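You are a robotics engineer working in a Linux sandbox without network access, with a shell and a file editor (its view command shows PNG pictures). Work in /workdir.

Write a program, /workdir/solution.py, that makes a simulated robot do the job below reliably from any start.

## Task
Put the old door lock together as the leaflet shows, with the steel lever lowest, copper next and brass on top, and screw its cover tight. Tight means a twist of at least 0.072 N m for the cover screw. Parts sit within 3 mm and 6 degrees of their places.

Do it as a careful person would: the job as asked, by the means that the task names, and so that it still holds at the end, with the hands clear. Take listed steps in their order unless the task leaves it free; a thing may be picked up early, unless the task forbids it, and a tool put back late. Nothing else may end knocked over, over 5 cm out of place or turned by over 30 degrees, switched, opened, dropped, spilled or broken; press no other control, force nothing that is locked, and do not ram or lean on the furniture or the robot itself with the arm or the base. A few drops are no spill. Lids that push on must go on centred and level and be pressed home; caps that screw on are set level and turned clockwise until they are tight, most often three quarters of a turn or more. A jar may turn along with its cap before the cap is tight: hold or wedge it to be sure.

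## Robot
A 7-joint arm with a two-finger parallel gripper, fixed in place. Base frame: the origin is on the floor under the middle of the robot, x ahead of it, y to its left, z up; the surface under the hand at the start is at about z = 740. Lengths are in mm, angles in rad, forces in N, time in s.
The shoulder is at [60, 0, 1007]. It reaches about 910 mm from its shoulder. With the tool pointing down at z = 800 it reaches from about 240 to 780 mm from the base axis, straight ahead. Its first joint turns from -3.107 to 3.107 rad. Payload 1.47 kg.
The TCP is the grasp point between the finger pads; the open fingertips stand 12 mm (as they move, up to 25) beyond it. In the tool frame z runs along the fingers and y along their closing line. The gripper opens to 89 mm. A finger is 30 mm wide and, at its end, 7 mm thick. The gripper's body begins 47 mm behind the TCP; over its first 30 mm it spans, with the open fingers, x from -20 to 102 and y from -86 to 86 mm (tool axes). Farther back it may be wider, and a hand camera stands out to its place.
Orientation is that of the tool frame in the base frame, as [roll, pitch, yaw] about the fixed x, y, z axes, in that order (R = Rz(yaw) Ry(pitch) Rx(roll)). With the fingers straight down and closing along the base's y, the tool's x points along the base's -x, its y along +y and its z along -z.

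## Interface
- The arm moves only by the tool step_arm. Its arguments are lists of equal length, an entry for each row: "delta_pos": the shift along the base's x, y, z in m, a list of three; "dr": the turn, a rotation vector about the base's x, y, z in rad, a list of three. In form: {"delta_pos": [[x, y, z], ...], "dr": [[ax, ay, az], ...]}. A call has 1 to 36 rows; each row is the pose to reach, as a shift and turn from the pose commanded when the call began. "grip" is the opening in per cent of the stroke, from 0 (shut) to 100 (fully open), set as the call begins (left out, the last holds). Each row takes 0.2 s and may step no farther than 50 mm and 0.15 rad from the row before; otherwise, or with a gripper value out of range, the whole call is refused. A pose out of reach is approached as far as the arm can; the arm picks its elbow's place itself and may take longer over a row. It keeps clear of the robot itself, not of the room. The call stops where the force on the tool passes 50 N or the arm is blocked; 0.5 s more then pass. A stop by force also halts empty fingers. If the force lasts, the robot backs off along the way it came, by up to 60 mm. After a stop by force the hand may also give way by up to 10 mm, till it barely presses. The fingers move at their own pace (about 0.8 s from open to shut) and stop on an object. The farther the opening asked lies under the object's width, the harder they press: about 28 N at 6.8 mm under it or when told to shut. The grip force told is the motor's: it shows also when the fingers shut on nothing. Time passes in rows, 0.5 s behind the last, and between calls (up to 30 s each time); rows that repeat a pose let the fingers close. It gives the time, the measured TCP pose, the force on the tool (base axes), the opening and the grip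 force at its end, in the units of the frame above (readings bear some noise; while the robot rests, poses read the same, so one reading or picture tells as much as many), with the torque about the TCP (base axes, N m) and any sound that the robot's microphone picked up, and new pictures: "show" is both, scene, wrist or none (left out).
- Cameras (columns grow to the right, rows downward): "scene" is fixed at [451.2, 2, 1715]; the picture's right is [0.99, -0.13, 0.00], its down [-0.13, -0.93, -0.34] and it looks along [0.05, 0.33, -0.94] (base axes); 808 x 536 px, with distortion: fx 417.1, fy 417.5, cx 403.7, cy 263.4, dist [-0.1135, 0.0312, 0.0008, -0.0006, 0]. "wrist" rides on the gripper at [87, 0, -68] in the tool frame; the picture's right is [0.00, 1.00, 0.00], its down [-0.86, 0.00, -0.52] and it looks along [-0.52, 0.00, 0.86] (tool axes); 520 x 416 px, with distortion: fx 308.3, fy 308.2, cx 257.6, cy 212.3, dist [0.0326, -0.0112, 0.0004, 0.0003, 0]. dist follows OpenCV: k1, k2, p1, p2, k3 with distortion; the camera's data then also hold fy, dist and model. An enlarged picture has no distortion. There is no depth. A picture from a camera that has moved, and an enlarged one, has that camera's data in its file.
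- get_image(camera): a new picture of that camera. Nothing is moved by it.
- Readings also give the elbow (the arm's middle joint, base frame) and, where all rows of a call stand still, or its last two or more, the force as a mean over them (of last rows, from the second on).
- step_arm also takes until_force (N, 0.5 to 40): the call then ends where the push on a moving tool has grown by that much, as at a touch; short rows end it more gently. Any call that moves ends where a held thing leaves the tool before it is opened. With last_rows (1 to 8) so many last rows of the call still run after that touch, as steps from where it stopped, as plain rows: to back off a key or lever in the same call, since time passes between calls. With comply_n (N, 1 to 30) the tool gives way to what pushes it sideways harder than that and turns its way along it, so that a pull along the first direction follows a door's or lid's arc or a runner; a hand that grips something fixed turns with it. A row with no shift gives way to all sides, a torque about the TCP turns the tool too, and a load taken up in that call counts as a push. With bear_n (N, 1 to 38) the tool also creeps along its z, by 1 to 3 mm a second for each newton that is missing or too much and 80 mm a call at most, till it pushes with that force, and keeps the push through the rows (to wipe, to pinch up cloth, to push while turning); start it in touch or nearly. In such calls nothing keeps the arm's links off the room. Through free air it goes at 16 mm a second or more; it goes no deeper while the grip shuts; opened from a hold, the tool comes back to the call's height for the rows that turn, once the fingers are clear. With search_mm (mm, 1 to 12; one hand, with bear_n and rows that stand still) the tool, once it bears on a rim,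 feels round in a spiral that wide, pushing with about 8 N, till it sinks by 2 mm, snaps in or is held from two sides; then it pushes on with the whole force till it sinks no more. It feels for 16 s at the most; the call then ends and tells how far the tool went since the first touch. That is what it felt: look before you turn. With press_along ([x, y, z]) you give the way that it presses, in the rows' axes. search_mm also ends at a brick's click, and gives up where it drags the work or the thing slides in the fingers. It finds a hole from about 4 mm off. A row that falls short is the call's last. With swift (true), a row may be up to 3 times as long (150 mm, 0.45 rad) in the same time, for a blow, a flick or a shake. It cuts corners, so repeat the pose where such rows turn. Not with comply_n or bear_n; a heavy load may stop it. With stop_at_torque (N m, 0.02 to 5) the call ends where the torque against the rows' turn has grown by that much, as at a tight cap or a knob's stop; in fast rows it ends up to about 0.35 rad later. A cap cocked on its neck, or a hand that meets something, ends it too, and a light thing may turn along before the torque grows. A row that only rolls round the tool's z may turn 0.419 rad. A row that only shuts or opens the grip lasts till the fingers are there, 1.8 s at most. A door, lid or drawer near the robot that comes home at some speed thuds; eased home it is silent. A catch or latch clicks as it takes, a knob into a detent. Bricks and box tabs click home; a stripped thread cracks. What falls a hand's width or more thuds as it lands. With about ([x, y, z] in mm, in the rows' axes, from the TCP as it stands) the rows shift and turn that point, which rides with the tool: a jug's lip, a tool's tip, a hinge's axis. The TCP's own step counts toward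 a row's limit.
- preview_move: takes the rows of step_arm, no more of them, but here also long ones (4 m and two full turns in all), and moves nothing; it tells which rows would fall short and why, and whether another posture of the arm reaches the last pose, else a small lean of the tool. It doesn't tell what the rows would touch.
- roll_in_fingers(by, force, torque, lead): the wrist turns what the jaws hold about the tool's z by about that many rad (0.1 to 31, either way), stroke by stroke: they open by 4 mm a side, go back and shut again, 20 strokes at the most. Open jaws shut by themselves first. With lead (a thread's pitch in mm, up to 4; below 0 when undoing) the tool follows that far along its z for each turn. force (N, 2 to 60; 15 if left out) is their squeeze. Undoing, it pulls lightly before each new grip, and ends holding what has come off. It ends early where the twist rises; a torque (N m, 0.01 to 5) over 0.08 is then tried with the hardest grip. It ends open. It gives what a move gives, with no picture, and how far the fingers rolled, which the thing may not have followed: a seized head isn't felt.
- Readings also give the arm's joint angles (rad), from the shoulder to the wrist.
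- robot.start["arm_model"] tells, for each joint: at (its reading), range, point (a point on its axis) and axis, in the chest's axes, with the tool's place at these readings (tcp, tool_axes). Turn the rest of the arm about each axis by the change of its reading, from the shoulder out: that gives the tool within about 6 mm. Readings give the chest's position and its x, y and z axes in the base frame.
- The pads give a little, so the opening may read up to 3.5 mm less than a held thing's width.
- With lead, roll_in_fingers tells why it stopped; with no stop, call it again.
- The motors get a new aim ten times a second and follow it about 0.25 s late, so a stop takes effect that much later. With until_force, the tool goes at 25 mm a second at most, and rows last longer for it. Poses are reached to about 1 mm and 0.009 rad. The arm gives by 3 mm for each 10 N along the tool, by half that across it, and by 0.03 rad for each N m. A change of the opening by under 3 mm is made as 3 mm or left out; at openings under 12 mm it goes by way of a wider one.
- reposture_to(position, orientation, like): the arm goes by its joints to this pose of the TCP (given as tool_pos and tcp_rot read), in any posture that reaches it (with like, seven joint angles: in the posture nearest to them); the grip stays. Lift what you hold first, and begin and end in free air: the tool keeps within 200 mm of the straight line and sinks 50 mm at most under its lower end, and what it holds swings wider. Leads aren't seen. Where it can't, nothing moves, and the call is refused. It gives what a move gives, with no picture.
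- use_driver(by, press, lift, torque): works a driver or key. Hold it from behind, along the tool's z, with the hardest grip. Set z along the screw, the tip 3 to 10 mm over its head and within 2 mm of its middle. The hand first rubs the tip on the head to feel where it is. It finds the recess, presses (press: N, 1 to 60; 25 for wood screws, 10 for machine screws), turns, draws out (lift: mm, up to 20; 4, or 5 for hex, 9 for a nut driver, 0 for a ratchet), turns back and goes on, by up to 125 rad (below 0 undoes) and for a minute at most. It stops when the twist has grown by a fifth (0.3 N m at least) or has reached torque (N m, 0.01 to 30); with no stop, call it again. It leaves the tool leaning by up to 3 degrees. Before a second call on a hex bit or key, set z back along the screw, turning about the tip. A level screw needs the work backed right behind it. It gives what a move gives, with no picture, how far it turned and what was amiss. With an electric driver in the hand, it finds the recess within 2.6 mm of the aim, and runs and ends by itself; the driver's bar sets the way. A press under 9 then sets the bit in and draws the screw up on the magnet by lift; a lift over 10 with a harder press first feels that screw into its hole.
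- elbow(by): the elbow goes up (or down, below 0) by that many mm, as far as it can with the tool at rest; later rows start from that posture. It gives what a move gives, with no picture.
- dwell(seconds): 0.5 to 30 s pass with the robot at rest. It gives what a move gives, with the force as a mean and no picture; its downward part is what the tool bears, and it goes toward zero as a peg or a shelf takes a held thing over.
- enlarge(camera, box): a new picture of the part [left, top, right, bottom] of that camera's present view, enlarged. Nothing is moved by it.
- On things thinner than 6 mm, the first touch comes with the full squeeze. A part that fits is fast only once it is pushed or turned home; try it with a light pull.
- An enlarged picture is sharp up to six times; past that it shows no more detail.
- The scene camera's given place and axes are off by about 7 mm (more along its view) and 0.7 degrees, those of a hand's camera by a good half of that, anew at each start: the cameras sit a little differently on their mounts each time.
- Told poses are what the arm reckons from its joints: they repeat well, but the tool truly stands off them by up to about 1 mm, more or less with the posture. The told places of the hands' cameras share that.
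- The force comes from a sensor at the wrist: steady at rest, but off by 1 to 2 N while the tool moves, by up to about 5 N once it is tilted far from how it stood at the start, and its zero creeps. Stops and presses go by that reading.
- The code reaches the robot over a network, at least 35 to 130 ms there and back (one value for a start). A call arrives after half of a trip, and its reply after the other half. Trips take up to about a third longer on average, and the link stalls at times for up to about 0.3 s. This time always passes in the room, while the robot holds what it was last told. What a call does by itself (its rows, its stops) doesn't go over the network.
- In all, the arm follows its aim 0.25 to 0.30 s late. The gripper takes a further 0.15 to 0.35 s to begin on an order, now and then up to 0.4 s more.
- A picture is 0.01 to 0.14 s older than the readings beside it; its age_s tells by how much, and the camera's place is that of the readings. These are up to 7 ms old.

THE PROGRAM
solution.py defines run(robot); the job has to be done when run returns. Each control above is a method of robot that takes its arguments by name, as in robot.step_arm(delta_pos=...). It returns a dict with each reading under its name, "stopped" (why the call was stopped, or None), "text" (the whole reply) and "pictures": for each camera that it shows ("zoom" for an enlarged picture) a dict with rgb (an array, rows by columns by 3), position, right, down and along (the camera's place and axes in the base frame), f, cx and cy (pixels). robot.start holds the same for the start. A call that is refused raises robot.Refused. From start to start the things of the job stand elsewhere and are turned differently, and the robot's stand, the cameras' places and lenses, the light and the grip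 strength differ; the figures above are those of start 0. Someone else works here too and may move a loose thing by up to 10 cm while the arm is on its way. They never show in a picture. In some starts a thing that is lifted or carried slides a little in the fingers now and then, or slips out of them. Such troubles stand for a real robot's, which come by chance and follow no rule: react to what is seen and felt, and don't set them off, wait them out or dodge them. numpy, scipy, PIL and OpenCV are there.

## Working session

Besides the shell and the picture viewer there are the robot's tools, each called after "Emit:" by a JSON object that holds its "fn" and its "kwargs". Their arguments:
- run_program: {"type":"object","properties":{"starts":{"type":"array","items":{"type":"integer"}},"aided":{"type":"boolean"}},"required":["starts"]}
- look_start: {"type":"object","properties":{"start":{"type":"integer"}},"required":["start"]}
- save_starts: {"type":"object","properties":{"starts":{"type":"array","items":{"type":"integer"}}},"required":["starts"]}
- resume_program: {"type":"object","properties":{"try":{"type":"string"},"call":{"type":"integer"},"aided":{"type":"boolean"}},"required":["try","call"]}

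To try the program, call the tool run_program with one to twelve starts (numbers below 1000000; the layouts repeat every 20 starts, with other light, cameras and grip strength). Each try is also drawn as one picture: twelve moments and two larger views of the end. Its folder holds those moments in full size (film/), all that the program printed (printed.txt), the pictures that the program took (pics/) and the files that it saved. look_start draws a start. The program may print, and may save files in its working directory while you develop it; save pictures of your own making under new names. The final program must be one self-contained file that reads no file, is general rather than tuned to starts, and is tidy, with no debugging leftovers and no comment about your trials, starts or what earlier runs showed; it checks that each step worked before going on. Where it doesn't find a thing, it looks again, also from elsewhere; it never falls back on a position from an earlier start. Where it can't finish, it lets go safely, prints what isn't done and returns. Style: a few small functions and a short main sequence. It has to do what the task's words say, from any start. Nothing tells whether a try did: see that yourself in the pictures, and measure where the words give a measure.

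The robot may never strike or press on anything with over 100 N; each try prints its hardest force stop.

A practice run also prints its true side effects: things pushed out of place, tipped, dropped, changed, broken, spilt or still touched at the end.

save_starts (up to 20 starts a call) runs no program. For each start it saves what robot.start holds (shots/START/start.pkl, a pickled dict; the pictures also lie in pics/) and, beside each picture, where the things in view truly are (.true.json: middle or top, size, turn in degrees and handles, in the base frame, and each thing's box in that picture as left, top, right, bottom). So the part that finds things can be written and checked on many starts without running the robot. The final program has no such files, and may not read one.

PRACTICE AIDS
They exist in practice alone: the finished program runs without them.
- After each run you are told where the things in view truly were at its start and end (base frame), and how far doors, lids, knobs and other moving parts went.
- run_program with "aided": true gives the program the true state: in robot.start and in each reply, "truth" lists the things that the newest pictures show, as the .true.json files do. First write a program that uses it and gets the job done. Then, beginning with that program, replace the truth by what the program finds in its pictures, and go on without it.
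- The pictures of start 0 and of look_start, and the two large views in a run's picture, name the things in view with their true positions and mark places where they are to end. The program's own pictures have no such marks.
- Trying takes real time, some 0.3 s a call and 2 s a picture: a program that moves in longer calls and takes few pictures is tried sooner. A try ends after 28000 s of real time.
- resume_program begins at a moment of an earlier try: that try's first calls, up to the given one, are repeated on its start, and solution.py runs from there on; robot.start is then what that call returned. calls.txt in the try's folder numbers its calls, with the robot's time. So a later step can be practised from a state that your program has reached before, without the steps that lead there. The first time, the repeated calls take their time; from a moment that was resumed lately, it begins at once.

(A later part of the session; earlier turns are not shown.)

View /workdir/pics/a.png

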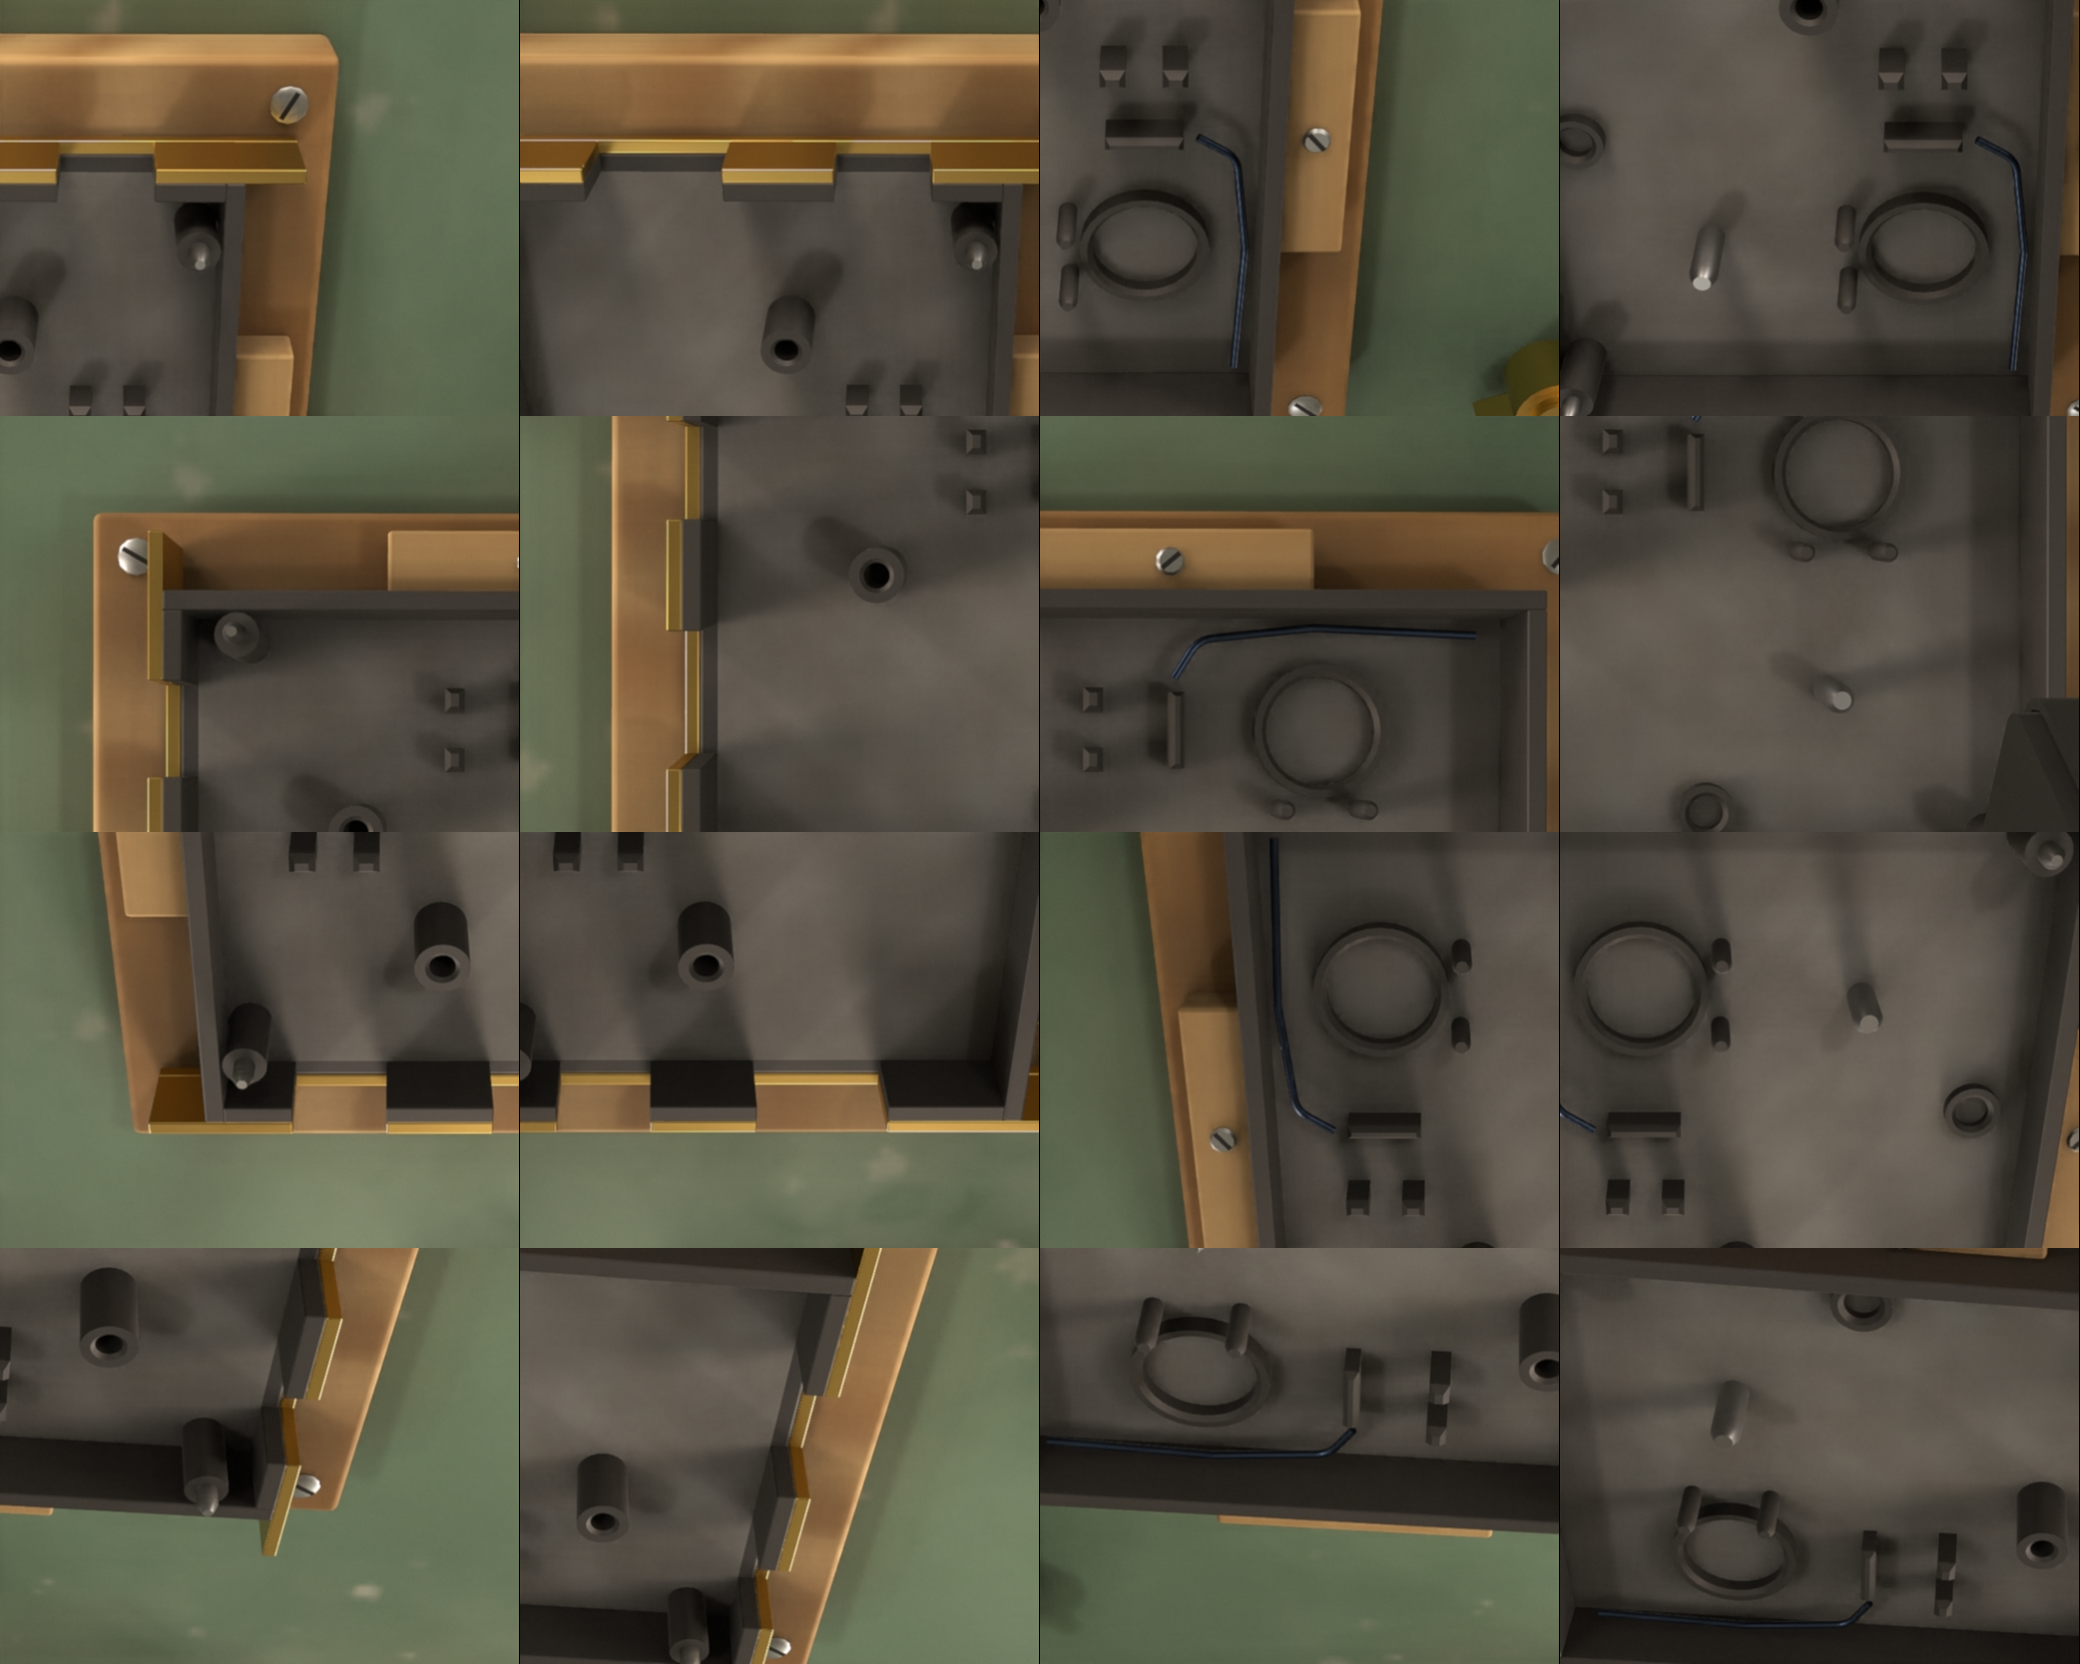

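View /workdir/pics/b.png

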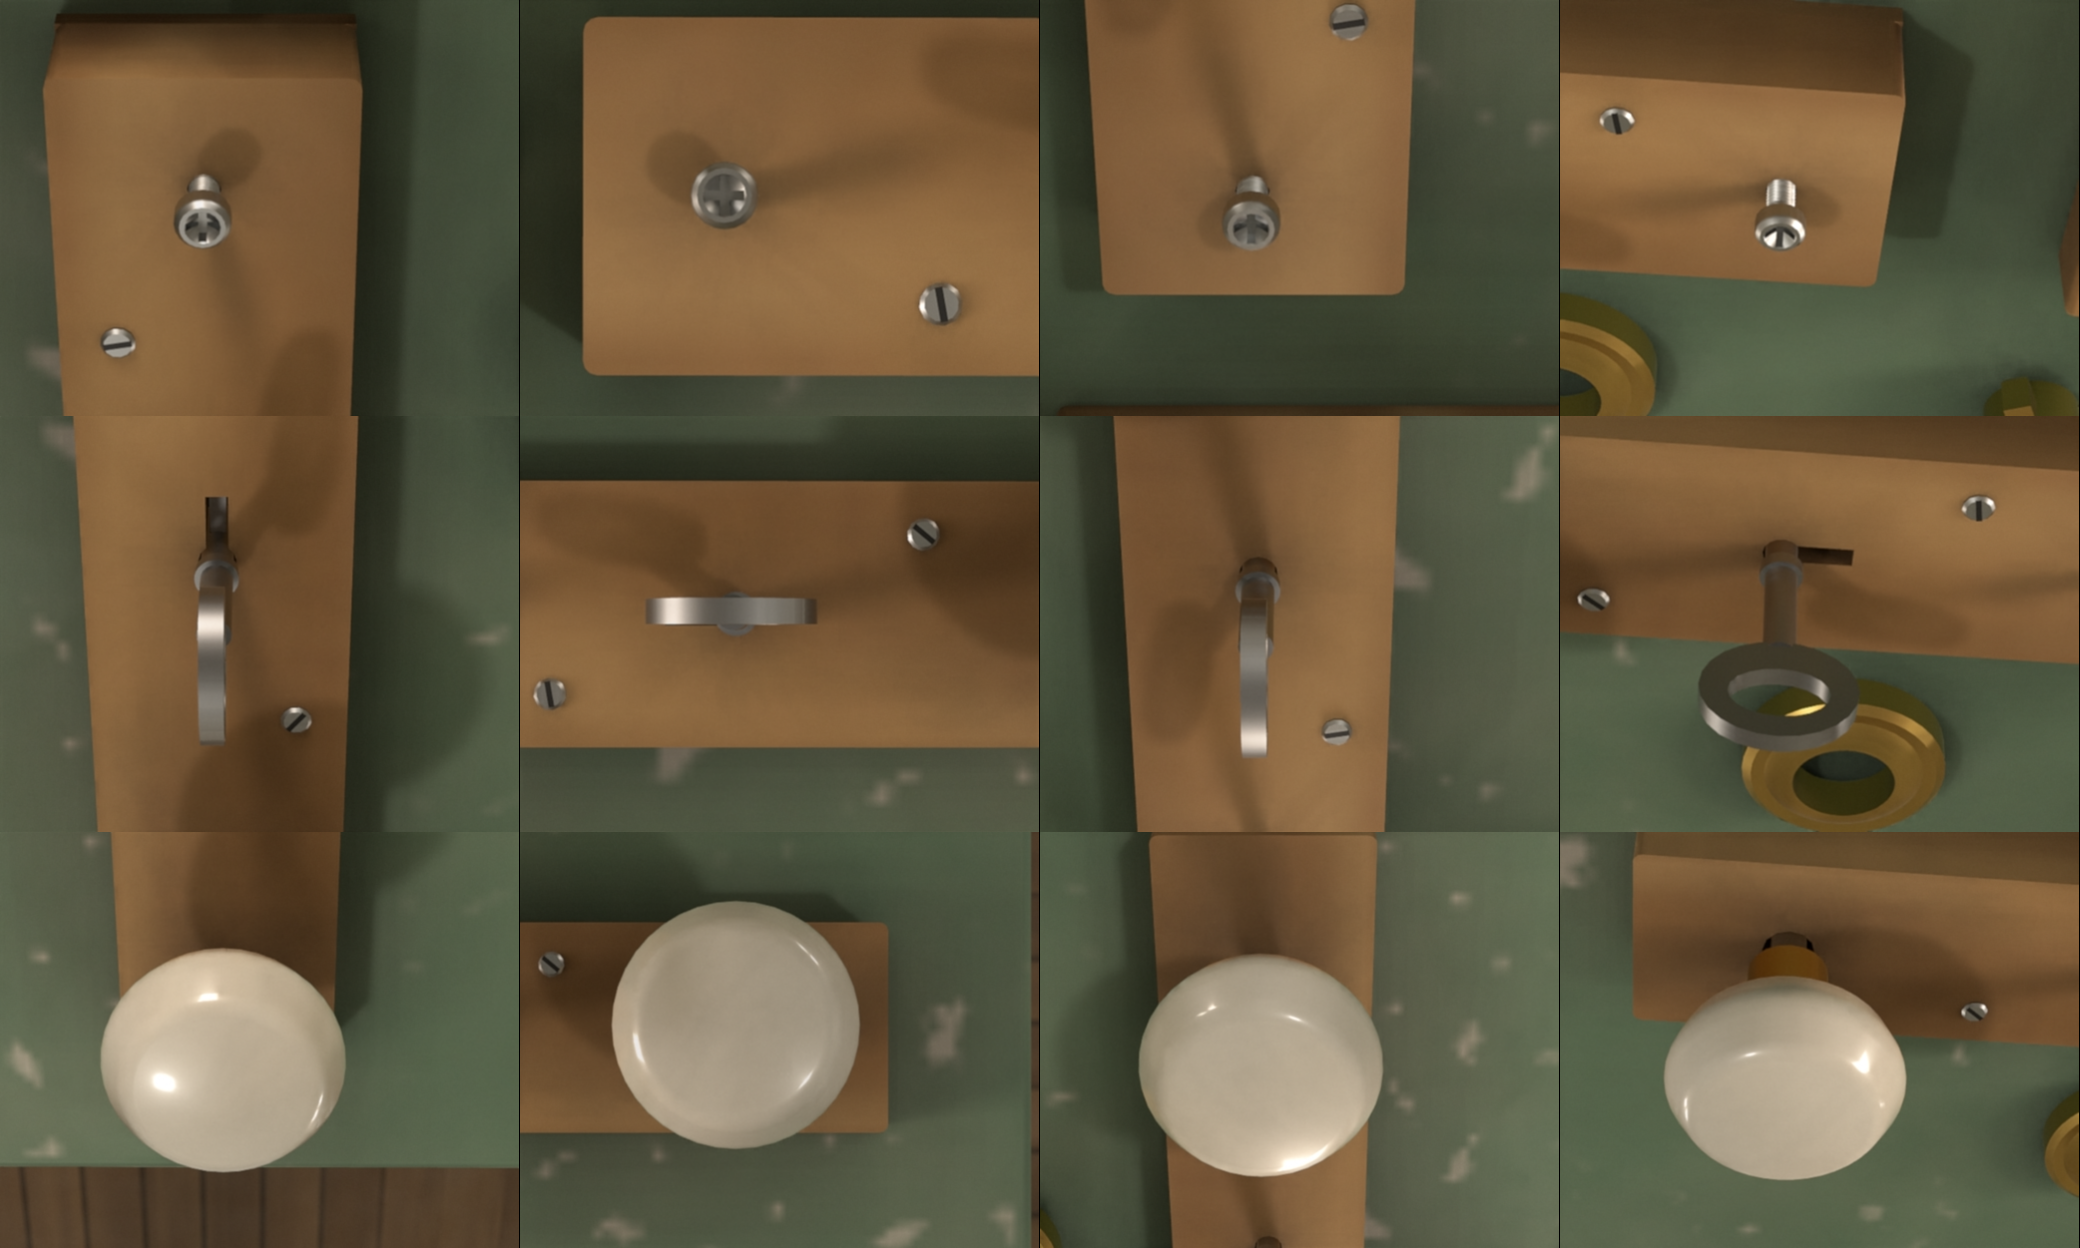

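View /workdir/pics/c.png

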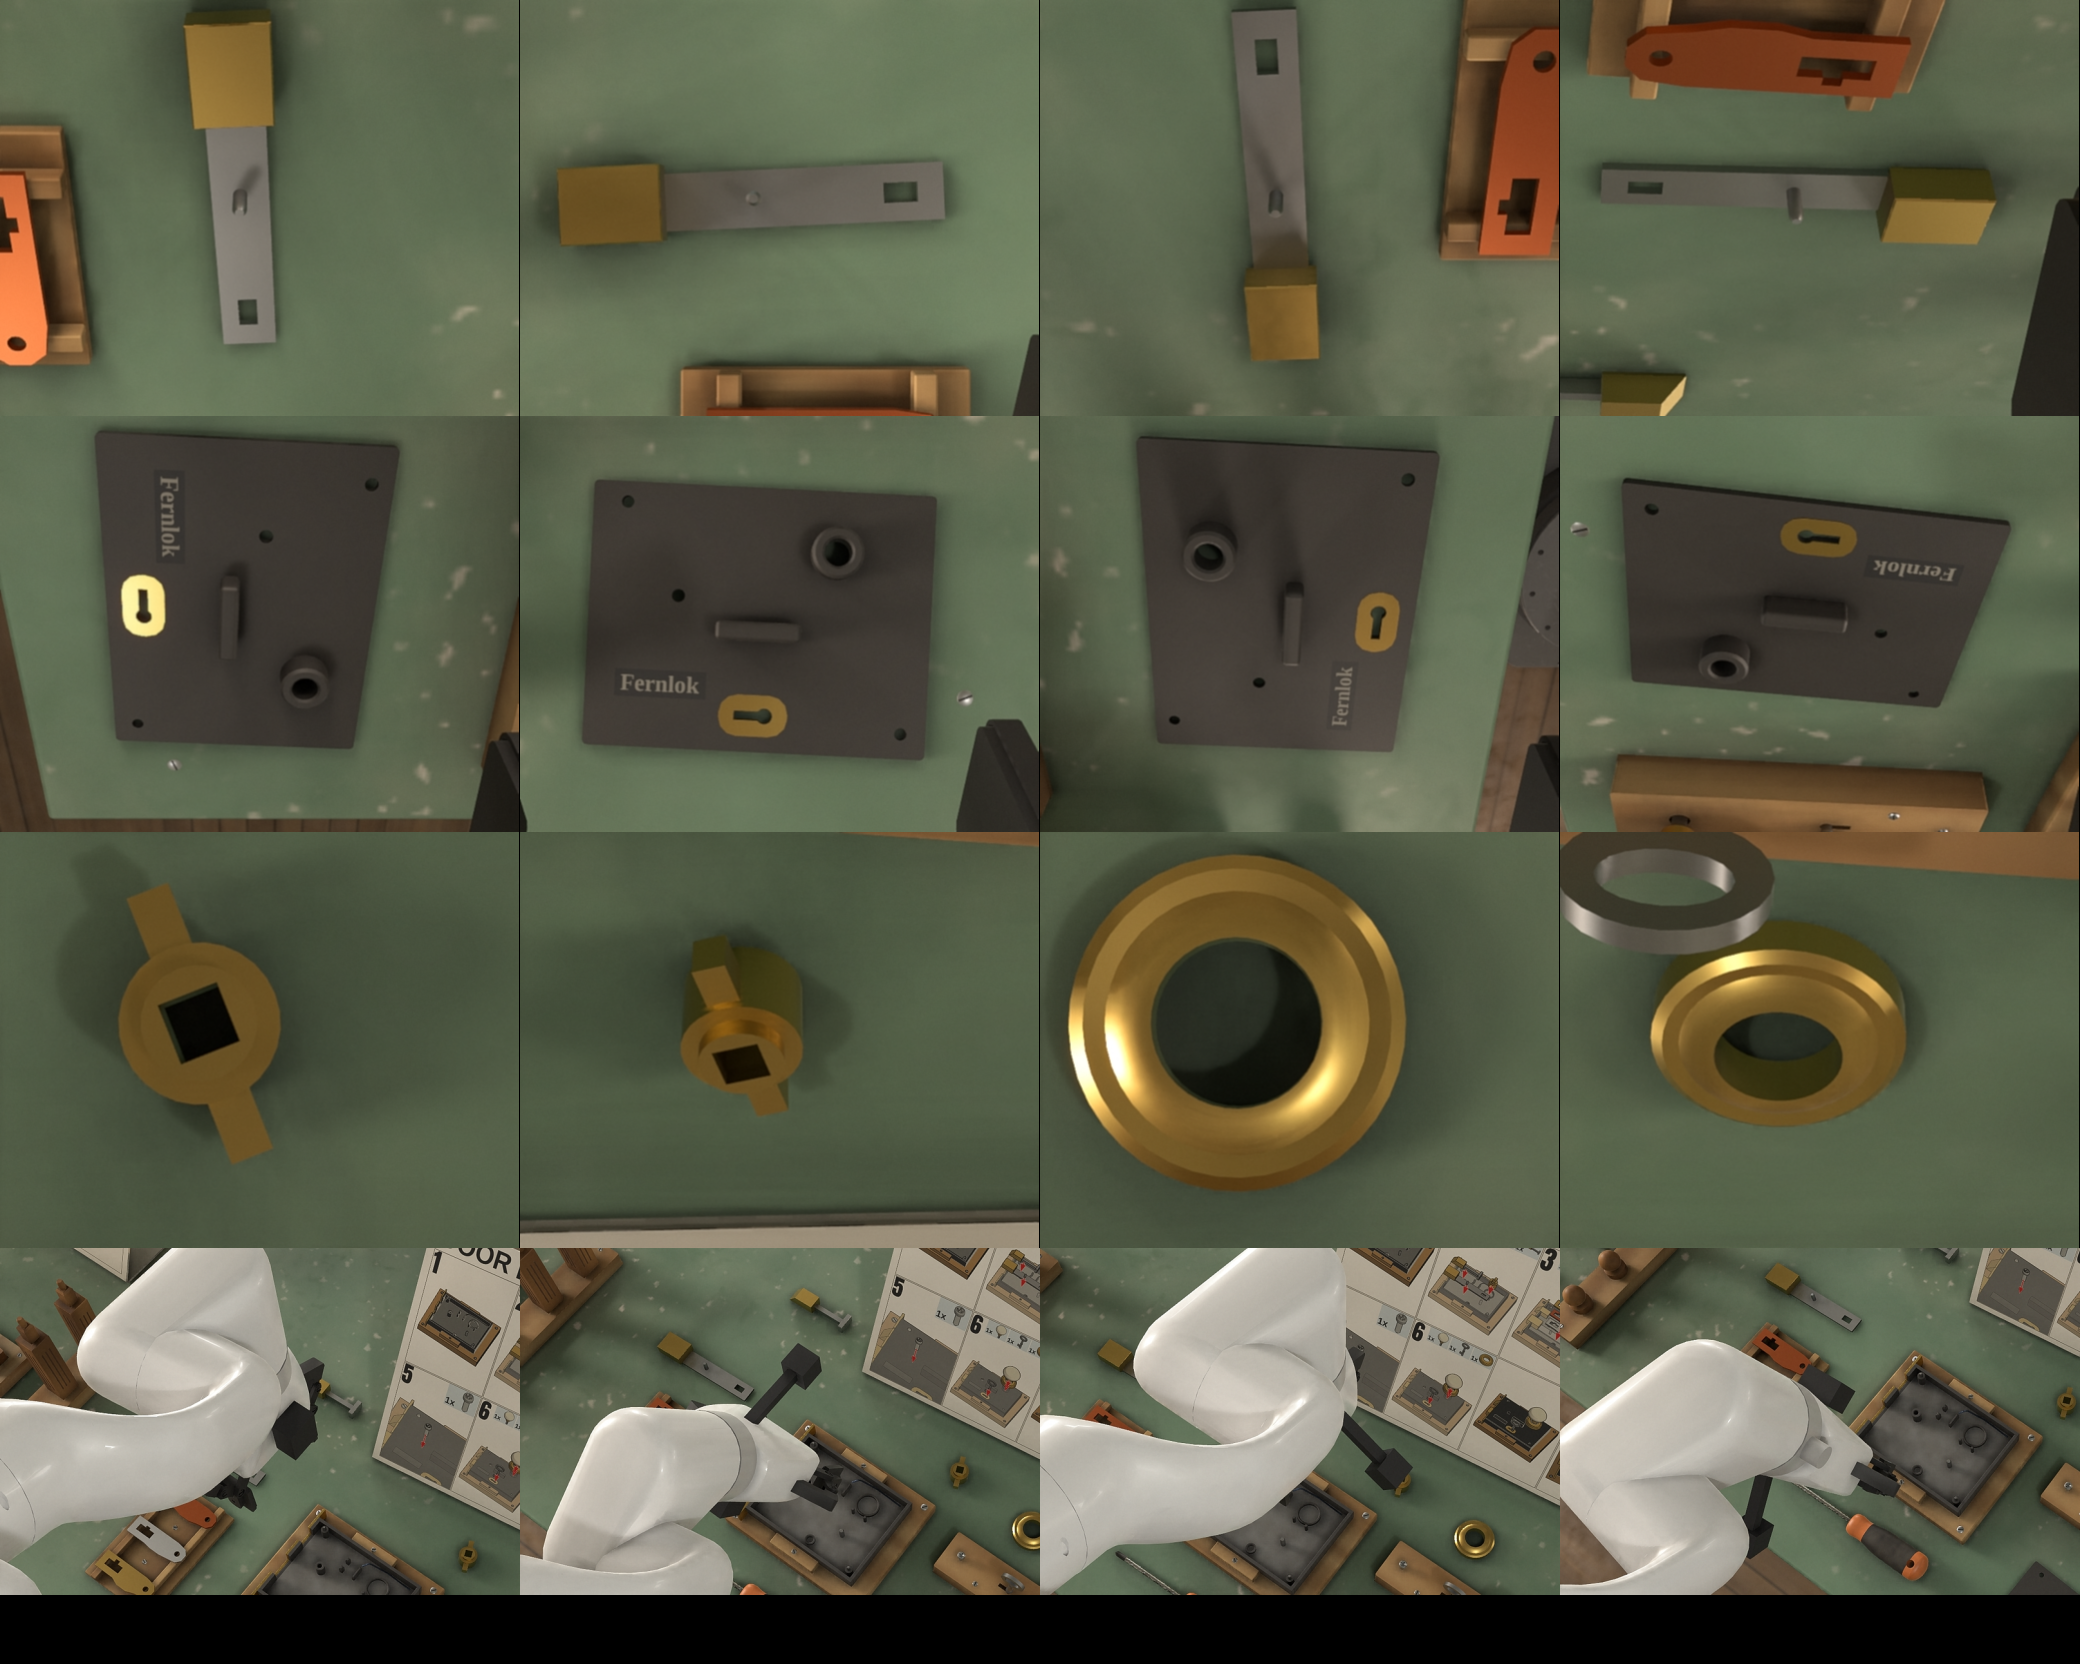

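```bash
cd /workdir && cat > dev/cal0.py <<'EOF'
import pickle,cv2,numpy as np,sys
from scipy.optimize import least_squares
from scipy.spatial.transform import Rotation as Rot
np.set_printoptions(precision=3,suppress=True,linewidth=200)
o=pickle.load(open('runs/004_start0/out.pkl','rb'))
V=[]
for n,r in o:
    if n=='hand': continue
    p=list(r['pictures'].values())[0]
    V.append((n,p,r))
V=V[:-6]
def K(p): return np.array([[p['f'],0,p['cx']],[0,p.get('fy',p['f']),p['cy']],[0,0,1]])
def Rc(p):
    return Rot.from_matrix(np.array([p['right'],p['down'],p['along']]).T).as_matrix()
# speckle blobs on the table: rectify onto z=740 and match by correlation
def ortho(p,c,half,res,z,dT=np.zeros(6)):
    g=np.arange(-half,half,res); X,Y=np.meshgrid(g,-g)
    P=np.stack([c[0]+X,c[1]+Y,np.full_like(X,z)],-1)
    uv=proj(p,P.reshape(-1,3),dT).reshape(*X.shape,2).astype(np.float32)
    return cv2.remap(p['rgb'],uv[...,0],uv[...,1],cv2.INTER_CUBIC)
def proj(p,P,dT):
    R=Rc(p); q=(P-p['position'])@R; q=(q-dT[:3])@Rot.from_rotvec(dT[3:]/1000).as_matrix()
    x=q[:,:2]/q[:,2:]
    if 'dist' in p:
        k1,k2,p1,p2,k3=p['dist']; r2=(x**2).sum(1,keepdims=True); a,b=x[:,:1],x[:,1:]
        x=x*(1+k1*r2+k2*r2**2)+np.hstack([2*p1*a*b+p2*(r2+2*a*a),p1*(r2+2*b*b)+2*p2*a*b])
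    return x*[p['f'],p.get('fy',p['f'])]+[p['cx'],p['cy']]
if __name__=='__main__':
    for i,(n,p,r) in enumerate(V): print(i,n,p['rgb'].shape,p['f'],p['cx'],p['cy'],p['position'],p['along'],r.get('tool_pos'),r.get('tcp_rot'))
EOF
python3 dev/cal0.py
```

```text
0 dead_w (416, 520, 3) 308.3 257.6 212.3 [193.7 703.2 996.9] [ 0.365 -0.368 -0.856] [254.9, 640.7, 928.4] [-3.14, 0.0, 2.357]
1 dead (417, 520, 3) 864.3 261.6 209.4 [193.4 703.3 996.8] [ 0.364 -0.368 -0.856] None None
2 levers_w (416, 520, 3) 308.3 257.6 212.3 [ 112.1  587.6 1002.9] [ 0.365 -0.366 -0.856] [173.8, 525.6, 934.9] [-3.14, 0.0, 2.357]
3 levers (417, 520, 3) 795.6 260.3 206.9 [ 112.4  587.8 1002.7] [ 0.365 -0.367 -0.856] None None
4 case_w (416, 520, 3) 308.3 257.6 212.3 [ 321.6  520.5 1008.8] [ 0.363 -0.366 -0.857] [383.0, 458.3, 940.3] [-3.138, -0.004, 2.358]
5 case (417, 520, 3) 634.4 261.2 208.2 [ 321.7  520.2 1008.4] [ 0.363 -0.367 -0.856] None None
6 case_d (417, 520, 3) 1275.9 120.1 368.8 [ 321.9  520.2 1008.5] [ 0.364 -0.367 -0.856] None None
7 case_d (417, 520, 3) 1274.1 377.6 368.6 [ 321.8  520.2 1008.5] [ 0.364 -0.367 -0.856] None None
8 case_d (417, 520, 3) 1482.4 119.0 25.3 [ 321.6  520.2 1008.5] [ 0.364 -0.367 -0.856] None None
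9 case_d (417, 520, 3) 1485.9 378.3 27.2 [ 321.5  520.2 1008.5] [ 0.364 -0.368 -0.856] None None
10 cover_w (416, 520, 3) 308.3 257.6 212.3 [419.4 237.1 996.2] [ 0.364 -0.365 -0.857] [481.1, 175.2, 927.7] [-3.14, -0.004, 2.358]
11 cover (417, 520, 3) 688.1 259.2 208.1 [419.6 237.  996.2] [ 0.364 -0.366 -0.857] None None
12 screw_w (416, 520, 3) 308.3 257.6 212.3 [ 459.4  403.9 1014.6] [ 0.364 -0.369 -0.855] [520.8, 341.7, 946.4] [-3.138, 0.0, 2.354]
13 screw (417, 520, 3) 1838.4 254.6 210.5 [ 459.3  404.1 1014.5] [ 0.364 -0.368 -0.856] None None
14 key_w (416, 520, 3) 308.3 257.6 212.3 [ 505.2  358.6 1028.4] [ 0.363 -0.366 -0.857] [566.6, 296.5, 960.1] [-3.139, -0.004, 2.358]
15 key (417, 520, 3) 1672.1 263.2 199.3 [ 505.4  358.2 1028.3] [ 0.364 -0.367 -0.856] None None
16 knob_w (416, 520, 3) 308.3 257.6 212.3 [ 561.4  301.  1037.9] [ 0.363 -0.366 -0.857] [622.7, 239.2, 969.6] [-3.139, -0.004, 2.358]
17 knob (417, 520, 3) 1372.3 260.5 203.3 [ 561.4  300.7 1037.8] [ 0.363 -0.367 -0.857] None None
18 knob_w (416, 520, 3) 308.3 257.6 212.3 [ 667.9  195.7 1040.2] [-0.003 -0.003 -1.   ] [640.3, 167.0, 937.0] [-3.14, -0.539, 0.783]
19 knob (417, 520, 3) 1181.1 254.6 209.8 [ 668.   195.6 1040.1] [-0.003 -0.004 -1.   ] None None
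20 key_w (416, 520, 3) 308.3 257.6 212.3 [ 611.4  252.2 1030.4] [-0.001 -0.005 -1.   ] [583.7, 223.4, 927.4] [3.14, -0.539, 0.785]
21 key (417, 520, 3) 1445.6 260.3 214.6 [ 611.4  252.5 1030.5] [-0.002 -0.005 -1.   ] None None
22 screw_w (416, 520, 3) 308.3 257.6 212.3 [ 565.8  298.1 1016.1] [-0.001 -0.005 -1.   ] [538.4, 269.3, 913.1] [3.14, -0.539, 0.785]
23 screw (417, 520, 3) 1838.4 260.6 216.3 [ 565.1  299.  1016. ] [-0.002 -0.005 -1.   ] None None
24 rose_w (416, 520, 3) 308.3 257.6 212.3 [656.1 325.1 994.3] [-0.004 -0.005 -1.   ] [628.4, 296.3, 891.3] [-3.141, -0.537, 0.787]
25 rose (417, 520, 3) 1842.1 254.6 213.4 [656.  324.7 994.1] [-0.004 -0.005 -1.   ] None None
26 hub_w (416, 520, 3) 308.3 257.6 212.3 [ 585.2  407.6 1000.3] [-0.002 -0.005 -1.   ] [557.4, 378.8, 897.4] [-3.141, -0.539, 0.787]
27 hub (417, 520, 3) 1838.4 260.6 210.5 [ 585.2  407.6 1000.3] [-0.002 -0.005 -1.   ] None None
28 cover_w (416, 520, 3) 308.3 257.6 212.3 [526.  132.6 997.9] [-0.003 -0.005 -1.   ] [498.5, 103.9, 894.9] [-3.141, -0.537, 0.785]
29 cover (417, 520, 3) 592.9 259.2 210.1 [526.  133.  997.9] [-0.003 -0.005 -1.   ] None None
30 case_w (416, 520, 3) 308.3 257.6 212.3 [ 428.2  415.3 1010.6] [-0.002 -0.007 -1.   ] [400.8, 386.2, 907.5] [3.138, -0.537, 0.787]
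31 case (417, 520, 3) 545.2 261.0 209.2 [ 428.   415.4 1010.7] [-0.002 -0.007 -1.   ] None None
32 case_d (417, 520, 3) 1182.6 451.3 353.1 [ 428.   415.3 1010.6] [-0.002 -0.006 -1.   ] None None
33 case_d (417, 520, 3) 1191.8 452.7 94.0 [ 427.8  415.2 1010.5] [-0.002 -0.006 -1.   ] None None
34 case_d (417, 520, 3) 1193.2 48.6 352.4 [ 427.9  415.1 1010.6] [-0.002 -0.005 -1.   ] None None
35 case_d (417, 520, 3) 1193.2 48.6 93.9 [ 427.9  415.1 1010.6] [-0.002 -0.005 -1.   ] None None
36 levers_w (416, 520, 3) 308.3 257.6 212.3 [ 218.8  482.1 1005.2] [-0.    -0.005 -1.   ] [191.6, 453.4, 902.3] [3.14, -0.539, 0.787]
37 levers (417, 520, 3) 688.1 261.3 210.4 [ 218.6  482.3 1005.1] [-0.001 -0.005 -1.   ] None None
38 dead_w (416, 520, 3) 308.3 257.6 212.3 [301.  598.2 997.9] [-0.003 -0.007 -1.   ] [273.5, 568.9, 894.8] [3.14, -0.537, 0.787]
39 dead (417, 520, 3) 744.9 261.3 208.1 [300.9 597.8 997.4] [-0.003 -0.007 -1.   ] None None
40 latch_w (416, 520, 3) 308.3 257.6 212.3 [450.6 660.6 997. ] [-0.005 -0.006 -1.   ] [422.8, 631.7, 894.0] [-3.141, -0.536, 0.787]
41 latch (417, 520, 3) 1131.1 258.4 211.4 [450.7 660.3 997. ] [-0.003 -0.006 -1.   ] None None
42 dead_w (416, 520, 3) 308.3 257.6 212.3 [405.7 490.5 996.1] [-0.365  0.37  -0.855] [345.0, 551.8, 928.2] [-3.138, 0.004, -0.787]
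43 dead (417, 520, 3) 859.8 257.5 213.6 [406.  490.6 996.3] [-0.365  0.37  -0.854] None None
44 levers_w (416, 520, 3) 308.3 257.6 212.3 [ 324.7  375.4 1003.3] [-0.362  0.366 -0.857] [264.3, 435.7, 934.9] [-3.14, -0.002, -0.787]
45 levers (417, 520, 3) 795.6 258.9 209.3 [ 324.8  375.5 1003.2] [-0.363  0.365 -0.857] None None
46 case_w (416, 520, 3) 308.3 257.6 212.3 [ 533.6  308.9 1008.3] [-0.367  0.364 -0.856] [472.7, 369.1, 940.2] [3.14, 0.0, -0.784]
47 case (417, 520, 3) 629.3 261.3 211.3 [ 533.5  308.  1008.2] [-0.365  0.364 -0.857] None None
48 case_d (417, 520, 3) 1464.6 402.6 53.5 [ 533.7  307.9 1008.3] [-0.365  0.364 -0.857] None None
49 case_d (417, 520, 3) 1459.5 144.8 54.1 [ 533.6  308.1 1008.5] [-0.364  0.364 -0.857] None None
50 case_d (417, 520, 3) 1264.8 403.3 397.8 [ 533.6  308.2 1008.6] [-0.364  0.364 -0.857] None None
51 case_d (417, 520, 3) 1264.8 141.9 397.8 [ 533.5  308.3 1008.6] [-0.364  0.364 -0.857] None None
52 cover_w (416, 520, 3) 308.3 257.6 212.3 [632.   26.3 996.1] [-0.366  0.365 -0.856] [571.1, 86.8, 928.0] [-3.14, 0.002, -0.784]
53 cover (417, 520, 3) 686.0 259.2 211.4 [631.8  25.3 996.2] [-0.364  0.366 -0.857] None None
54 screw_w (416, 520, 3) 308.3 257.6 212.3 [ 671.7  192.3 1014.2] [-0.365  0.364 -0.857] [610.8, 252.6, 946.1] [3.14, -0.002, -0.785]
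55 screw (417, 520, 3) 1843.9 260.6 213.4 [ 671.6  192.2 1014.2] [-0.364  0.364 -0.857] None None
56 key_w (416, 520, 3) 308.3 257.6 212.3 [ 717.8  146.6 1028.1] [-0.366  0.365 -0.856] [657.1, 207.0, 959.8] [-3.141, 0.0, -0.785]
57 key (417, 520, 3) 1670.7 257.7 218.3 [ 717.7  146.3 1028. ] [-0.365  0.365 -0.857] None None
58 knob_w (416, 520, 3) 308.3 257.6 212.3 [ 773.7   89.  1038.9] [-0.364  0.365 -0.857] [713.2, 149.5, 970.6] [-3.141, 0.0, -0.785]
59 knob (417, 520, 3) 1368.5 260.5 214.3 [ 773.4   89.1 1038.4] [-0.365  0.365 -0.857] None None
60 knob_w (416, 520, 3) 308.3 257.6 212.3 [ 514.7   13.4 1018.2] [ 0.464  0.554 -0.692] [580.0, 90.3, 974.7] [3.142, 0.264, -2.267]
61 knob (417, 520, 3) 1557.4 270.6 215.1 [ 514.6   13.4 1018.5] [ 0.464  0.553 -0.692] None None
62 key_w (416, 520, 3) 308.3 257.6 212.3 [ 458.9   70.1 1009. ] [ 0.466  0.552 -0.692] [524.2, 146.9, 965.9] [-3.14, 0.263, -2.269]
63 key (417, 520, 3) 1843.9 266.5 219.2 [ 458.7   70.2 1008.2] [ 0.464  0.552 -0.692] None None
64 screw_w (416, 520, 3) 308.3 257.6 212.3 [413.1 116.1 995.4] [ 0.465  0.552 -0.692] [478.4, 192.6, 951.8] [-3.14, 0.263, -2.269]
65 screw (417, 520, 3) 1836.3 266.4 222.3 [413.2 116.2 995.5] [ 0.465  0.552 -0.692] None None
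66 rose_w (416, 520, 3) 308.3 257.6 212.3 [502.1 141.2 972.7] [ 0.464  0.553 -0.692] [567.5, 218.0, 929.3] [-3.142, 0.263, -2.269]
67 rose (417, 520, 3) 1843.9 266.5 213.4 [502.1 141.2 972.7] [ 0.464  0.553 -0.692] None None
68 hub_w (416, 520, 3) 308.3 257.6 212.3 [432.2 224.3 978.8] [ 0.464  0.552 -0.692] [497.8, 301.5, 935.4] [3.142, 0.264, -2.267]
69 hub (417, 520, 3) 1838.4 266.4 216.3 [432.2 224.2 978.8] [ 0.464  0.552 -0.692] None None
70 cover_w (416, 520, 3) 308.3 257.6 212.3 [372.6 -51.2 975.8] [ 0.465  0.555 -0.69 ] [437.5, 25.8, 932.8] [3.142, 0.265, -2.267]
71 cover (417, 520, 3) 781.4 262.7 210.6 [372.7 -51.  975.9] [ 0.464  0.554 -0.691] None None
72 case_w (416, 520, 3) 308.3 257.6 212.3 [274.3 233.  988.6] [ 0.465  0.551 -0.693] [339.8, 309.6, 945.0] [-3.14, 0.262, -2.269]
73 case (417, 520, 3) 715.5 262.5 210.4 [274.4 232.6 988.5] [ 0.464  0.552 -0.693] None None
74 case_d (417, 520, 3) 1671.6 90.0 104.6 [274.5 232.4 988.2] [ 0.464  0.552 -0.693] None None
75 case_d (417, 520, 3) 1488.2 65.7 282.4 [274.5 232.3 988.3] [ 0.464  0.552 -0.693] None None
76 case_d (417, 520, 3) 1650.8 489.8 129.9 [274.5 232.2 988.3] [ 0.464  0.552 -0.693] None None
77 case_d (417, 520, 3) 1461.7 466.0 309.4 [274.6 232.2 988.2] [ 0.464  0.553 -0.692] None None
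```

```bash
cd /workdir && cat > dev/cal1.py <<'EOF'
from cal0 import *
F=[{13:(202,228),23:(204,195),55:(211,232),65:(220,237)},{13:(118,343),23:(420,303),55:(309,22),65:(57,121)},
{11:(372,69),29:(108,85),53:(134,304),71:(353,278)},{11:(138,307),29:(380,318),53:(368,64),71:(92,93)},{11:(266,121),29:(158,179),53:(219,267),71:(321,217)},
{6:(289,104),32:(137,140)}]
F=F[:-1]
def res(x):
    r=[]
    for k,f in enumerate(F):
        P=x[6+3*k:9+3*k][None]
        for v,uv in f.items(): r+=list((proj(V[v][1],P,x[:6])[0]-np.array(uv)/.9976)*280/V[v][1]['f'])
    return np.r_[r,x[:3]/20,x[3:6]/30]
x0=np.r_[np.zeros(6),[566,297,776]*2,[526,131,743]*3]
s=least_squares(res,x0); print(s.x[:6],s.x[6:].reshape(-1,3),s.fun)
EOF
cd dev && ln -sfn ../runs runs && python3 cal1.py
```

```text
[ 8.497  2.449 -1.884 -1.61  -0.766  3.862] [[565.313 297.192 776.721]
 [575.729 265.638 765.213]
 [521.764 207.979 743.99 ]
 [532.974  53.156 743.829]
 [508.038 163.846 744.042]] [-0.063  0.042 -0.102 -0.088  0.058 -0.085 -0.017  0.028 -0.021 -0.117  0.206 -0.03  -0.021  0.172 -0.017 -0.055 -0.141  0.01   0.197 -0.231  0.018  0.179  0.166 -0.147 -0.035 -0.263  0.209  0.276
 -0.32   0.165 -0.153  0.002 -0.088 -0.183  0.256  0.074 -0.145  0.146  0.007  0.074  0.425  0.122 -0.094 -0.054 -0.026  0.129]
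```

```bash
cd /workdir/dev && cat > orth.py <<'EOF'
from cal0 import *
dT=np.array([8.497,2.449,-1.884,-1.61,-0.766,3.862])
def grid(p,org,yaw,z,xr,yr,s,gain=1.,step=10):
    xs=np.arange(xr[0],xr[1],1/s); ys=np.arange(yr[1],yr[0],-1/s); X,Y=np.meshgrid(xs,ys)
    c,sn=np.cos(np.radians(yaw)),np.sin(np.radians(yaw))
    P=np.stack([org[0]+c*X-sn*Y,org[1]+sn*X+c*Y,np.full_like(X,z)],-1)
    uv=proj(p,P.reshape(-1,3),dT).reshape(*X.shape,2).astype(np.float32)
    im=cv2.remap(p['rgb'],uv[...,0],uv[...,1],cv2.INTER_CUBIC)
    im=np.clip(im*gain,0,255).astype(np.uint8)[:,:,::-1].copy(); ov=im.copy()
    for x in range(int(np.ceil(xr[0]/step))*step,xr[1],step):
        u=int(round((x-xr[0])*s)); cv2.line(ov,(u,0),(u,im.shape[0]),(255,255,0),1); cv2.putText(im,str(x),(u+2,12),0,.4,(255,255,255))
    for y in range(int(np.ceil(yr[0]/step))*step,yr[1],step):
        v=int(round((yr[1]-y)*s)); cv2.line(ov,(0,v),(im.shape[1],v),(255,255,0),1); cv2.putText(im,str(y),(2,v-2),0,.4,(255,255,255))
    return cv2.addWeighted(im,.8,ov,.2,0)
if __name__=='__main__':
    o3=dict((n,list(r['pictures'].values())[0]) for n,r in pickle.load(open('runs/003_start0/out.pkl','rb')))
    cv2.imwrite('../pics/a.png',np.vstack([grid(V[31][1],(424.3,424.3),-45,z,(-100,120),(-90,80),5,1.5) for z in (756,775)]))
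    a=[grid(V[37][1],(219,481),-45,757,(-50,50),(-75,75),8,1.3)]
    b=np.vstack([grid(V[39][1],(300,596),-42,743,(-70,70),(-20,20),8,1.3),grid(V[39][1],(300,596),-42,755,(-70,70),(-20,20),8,1.3),grid(V[41][1],(450,659),-43,747,(-70,70),(-20,20),8,1.3),grid(V[41][1],(450,659),-43,754,(-70,70),(-15,15),8,1.3)])
    cv2.imwrite('../pics/b.png',np.hstack([a[0],b]))
EOF
python3 orth.py
```

```text
(no output)
```

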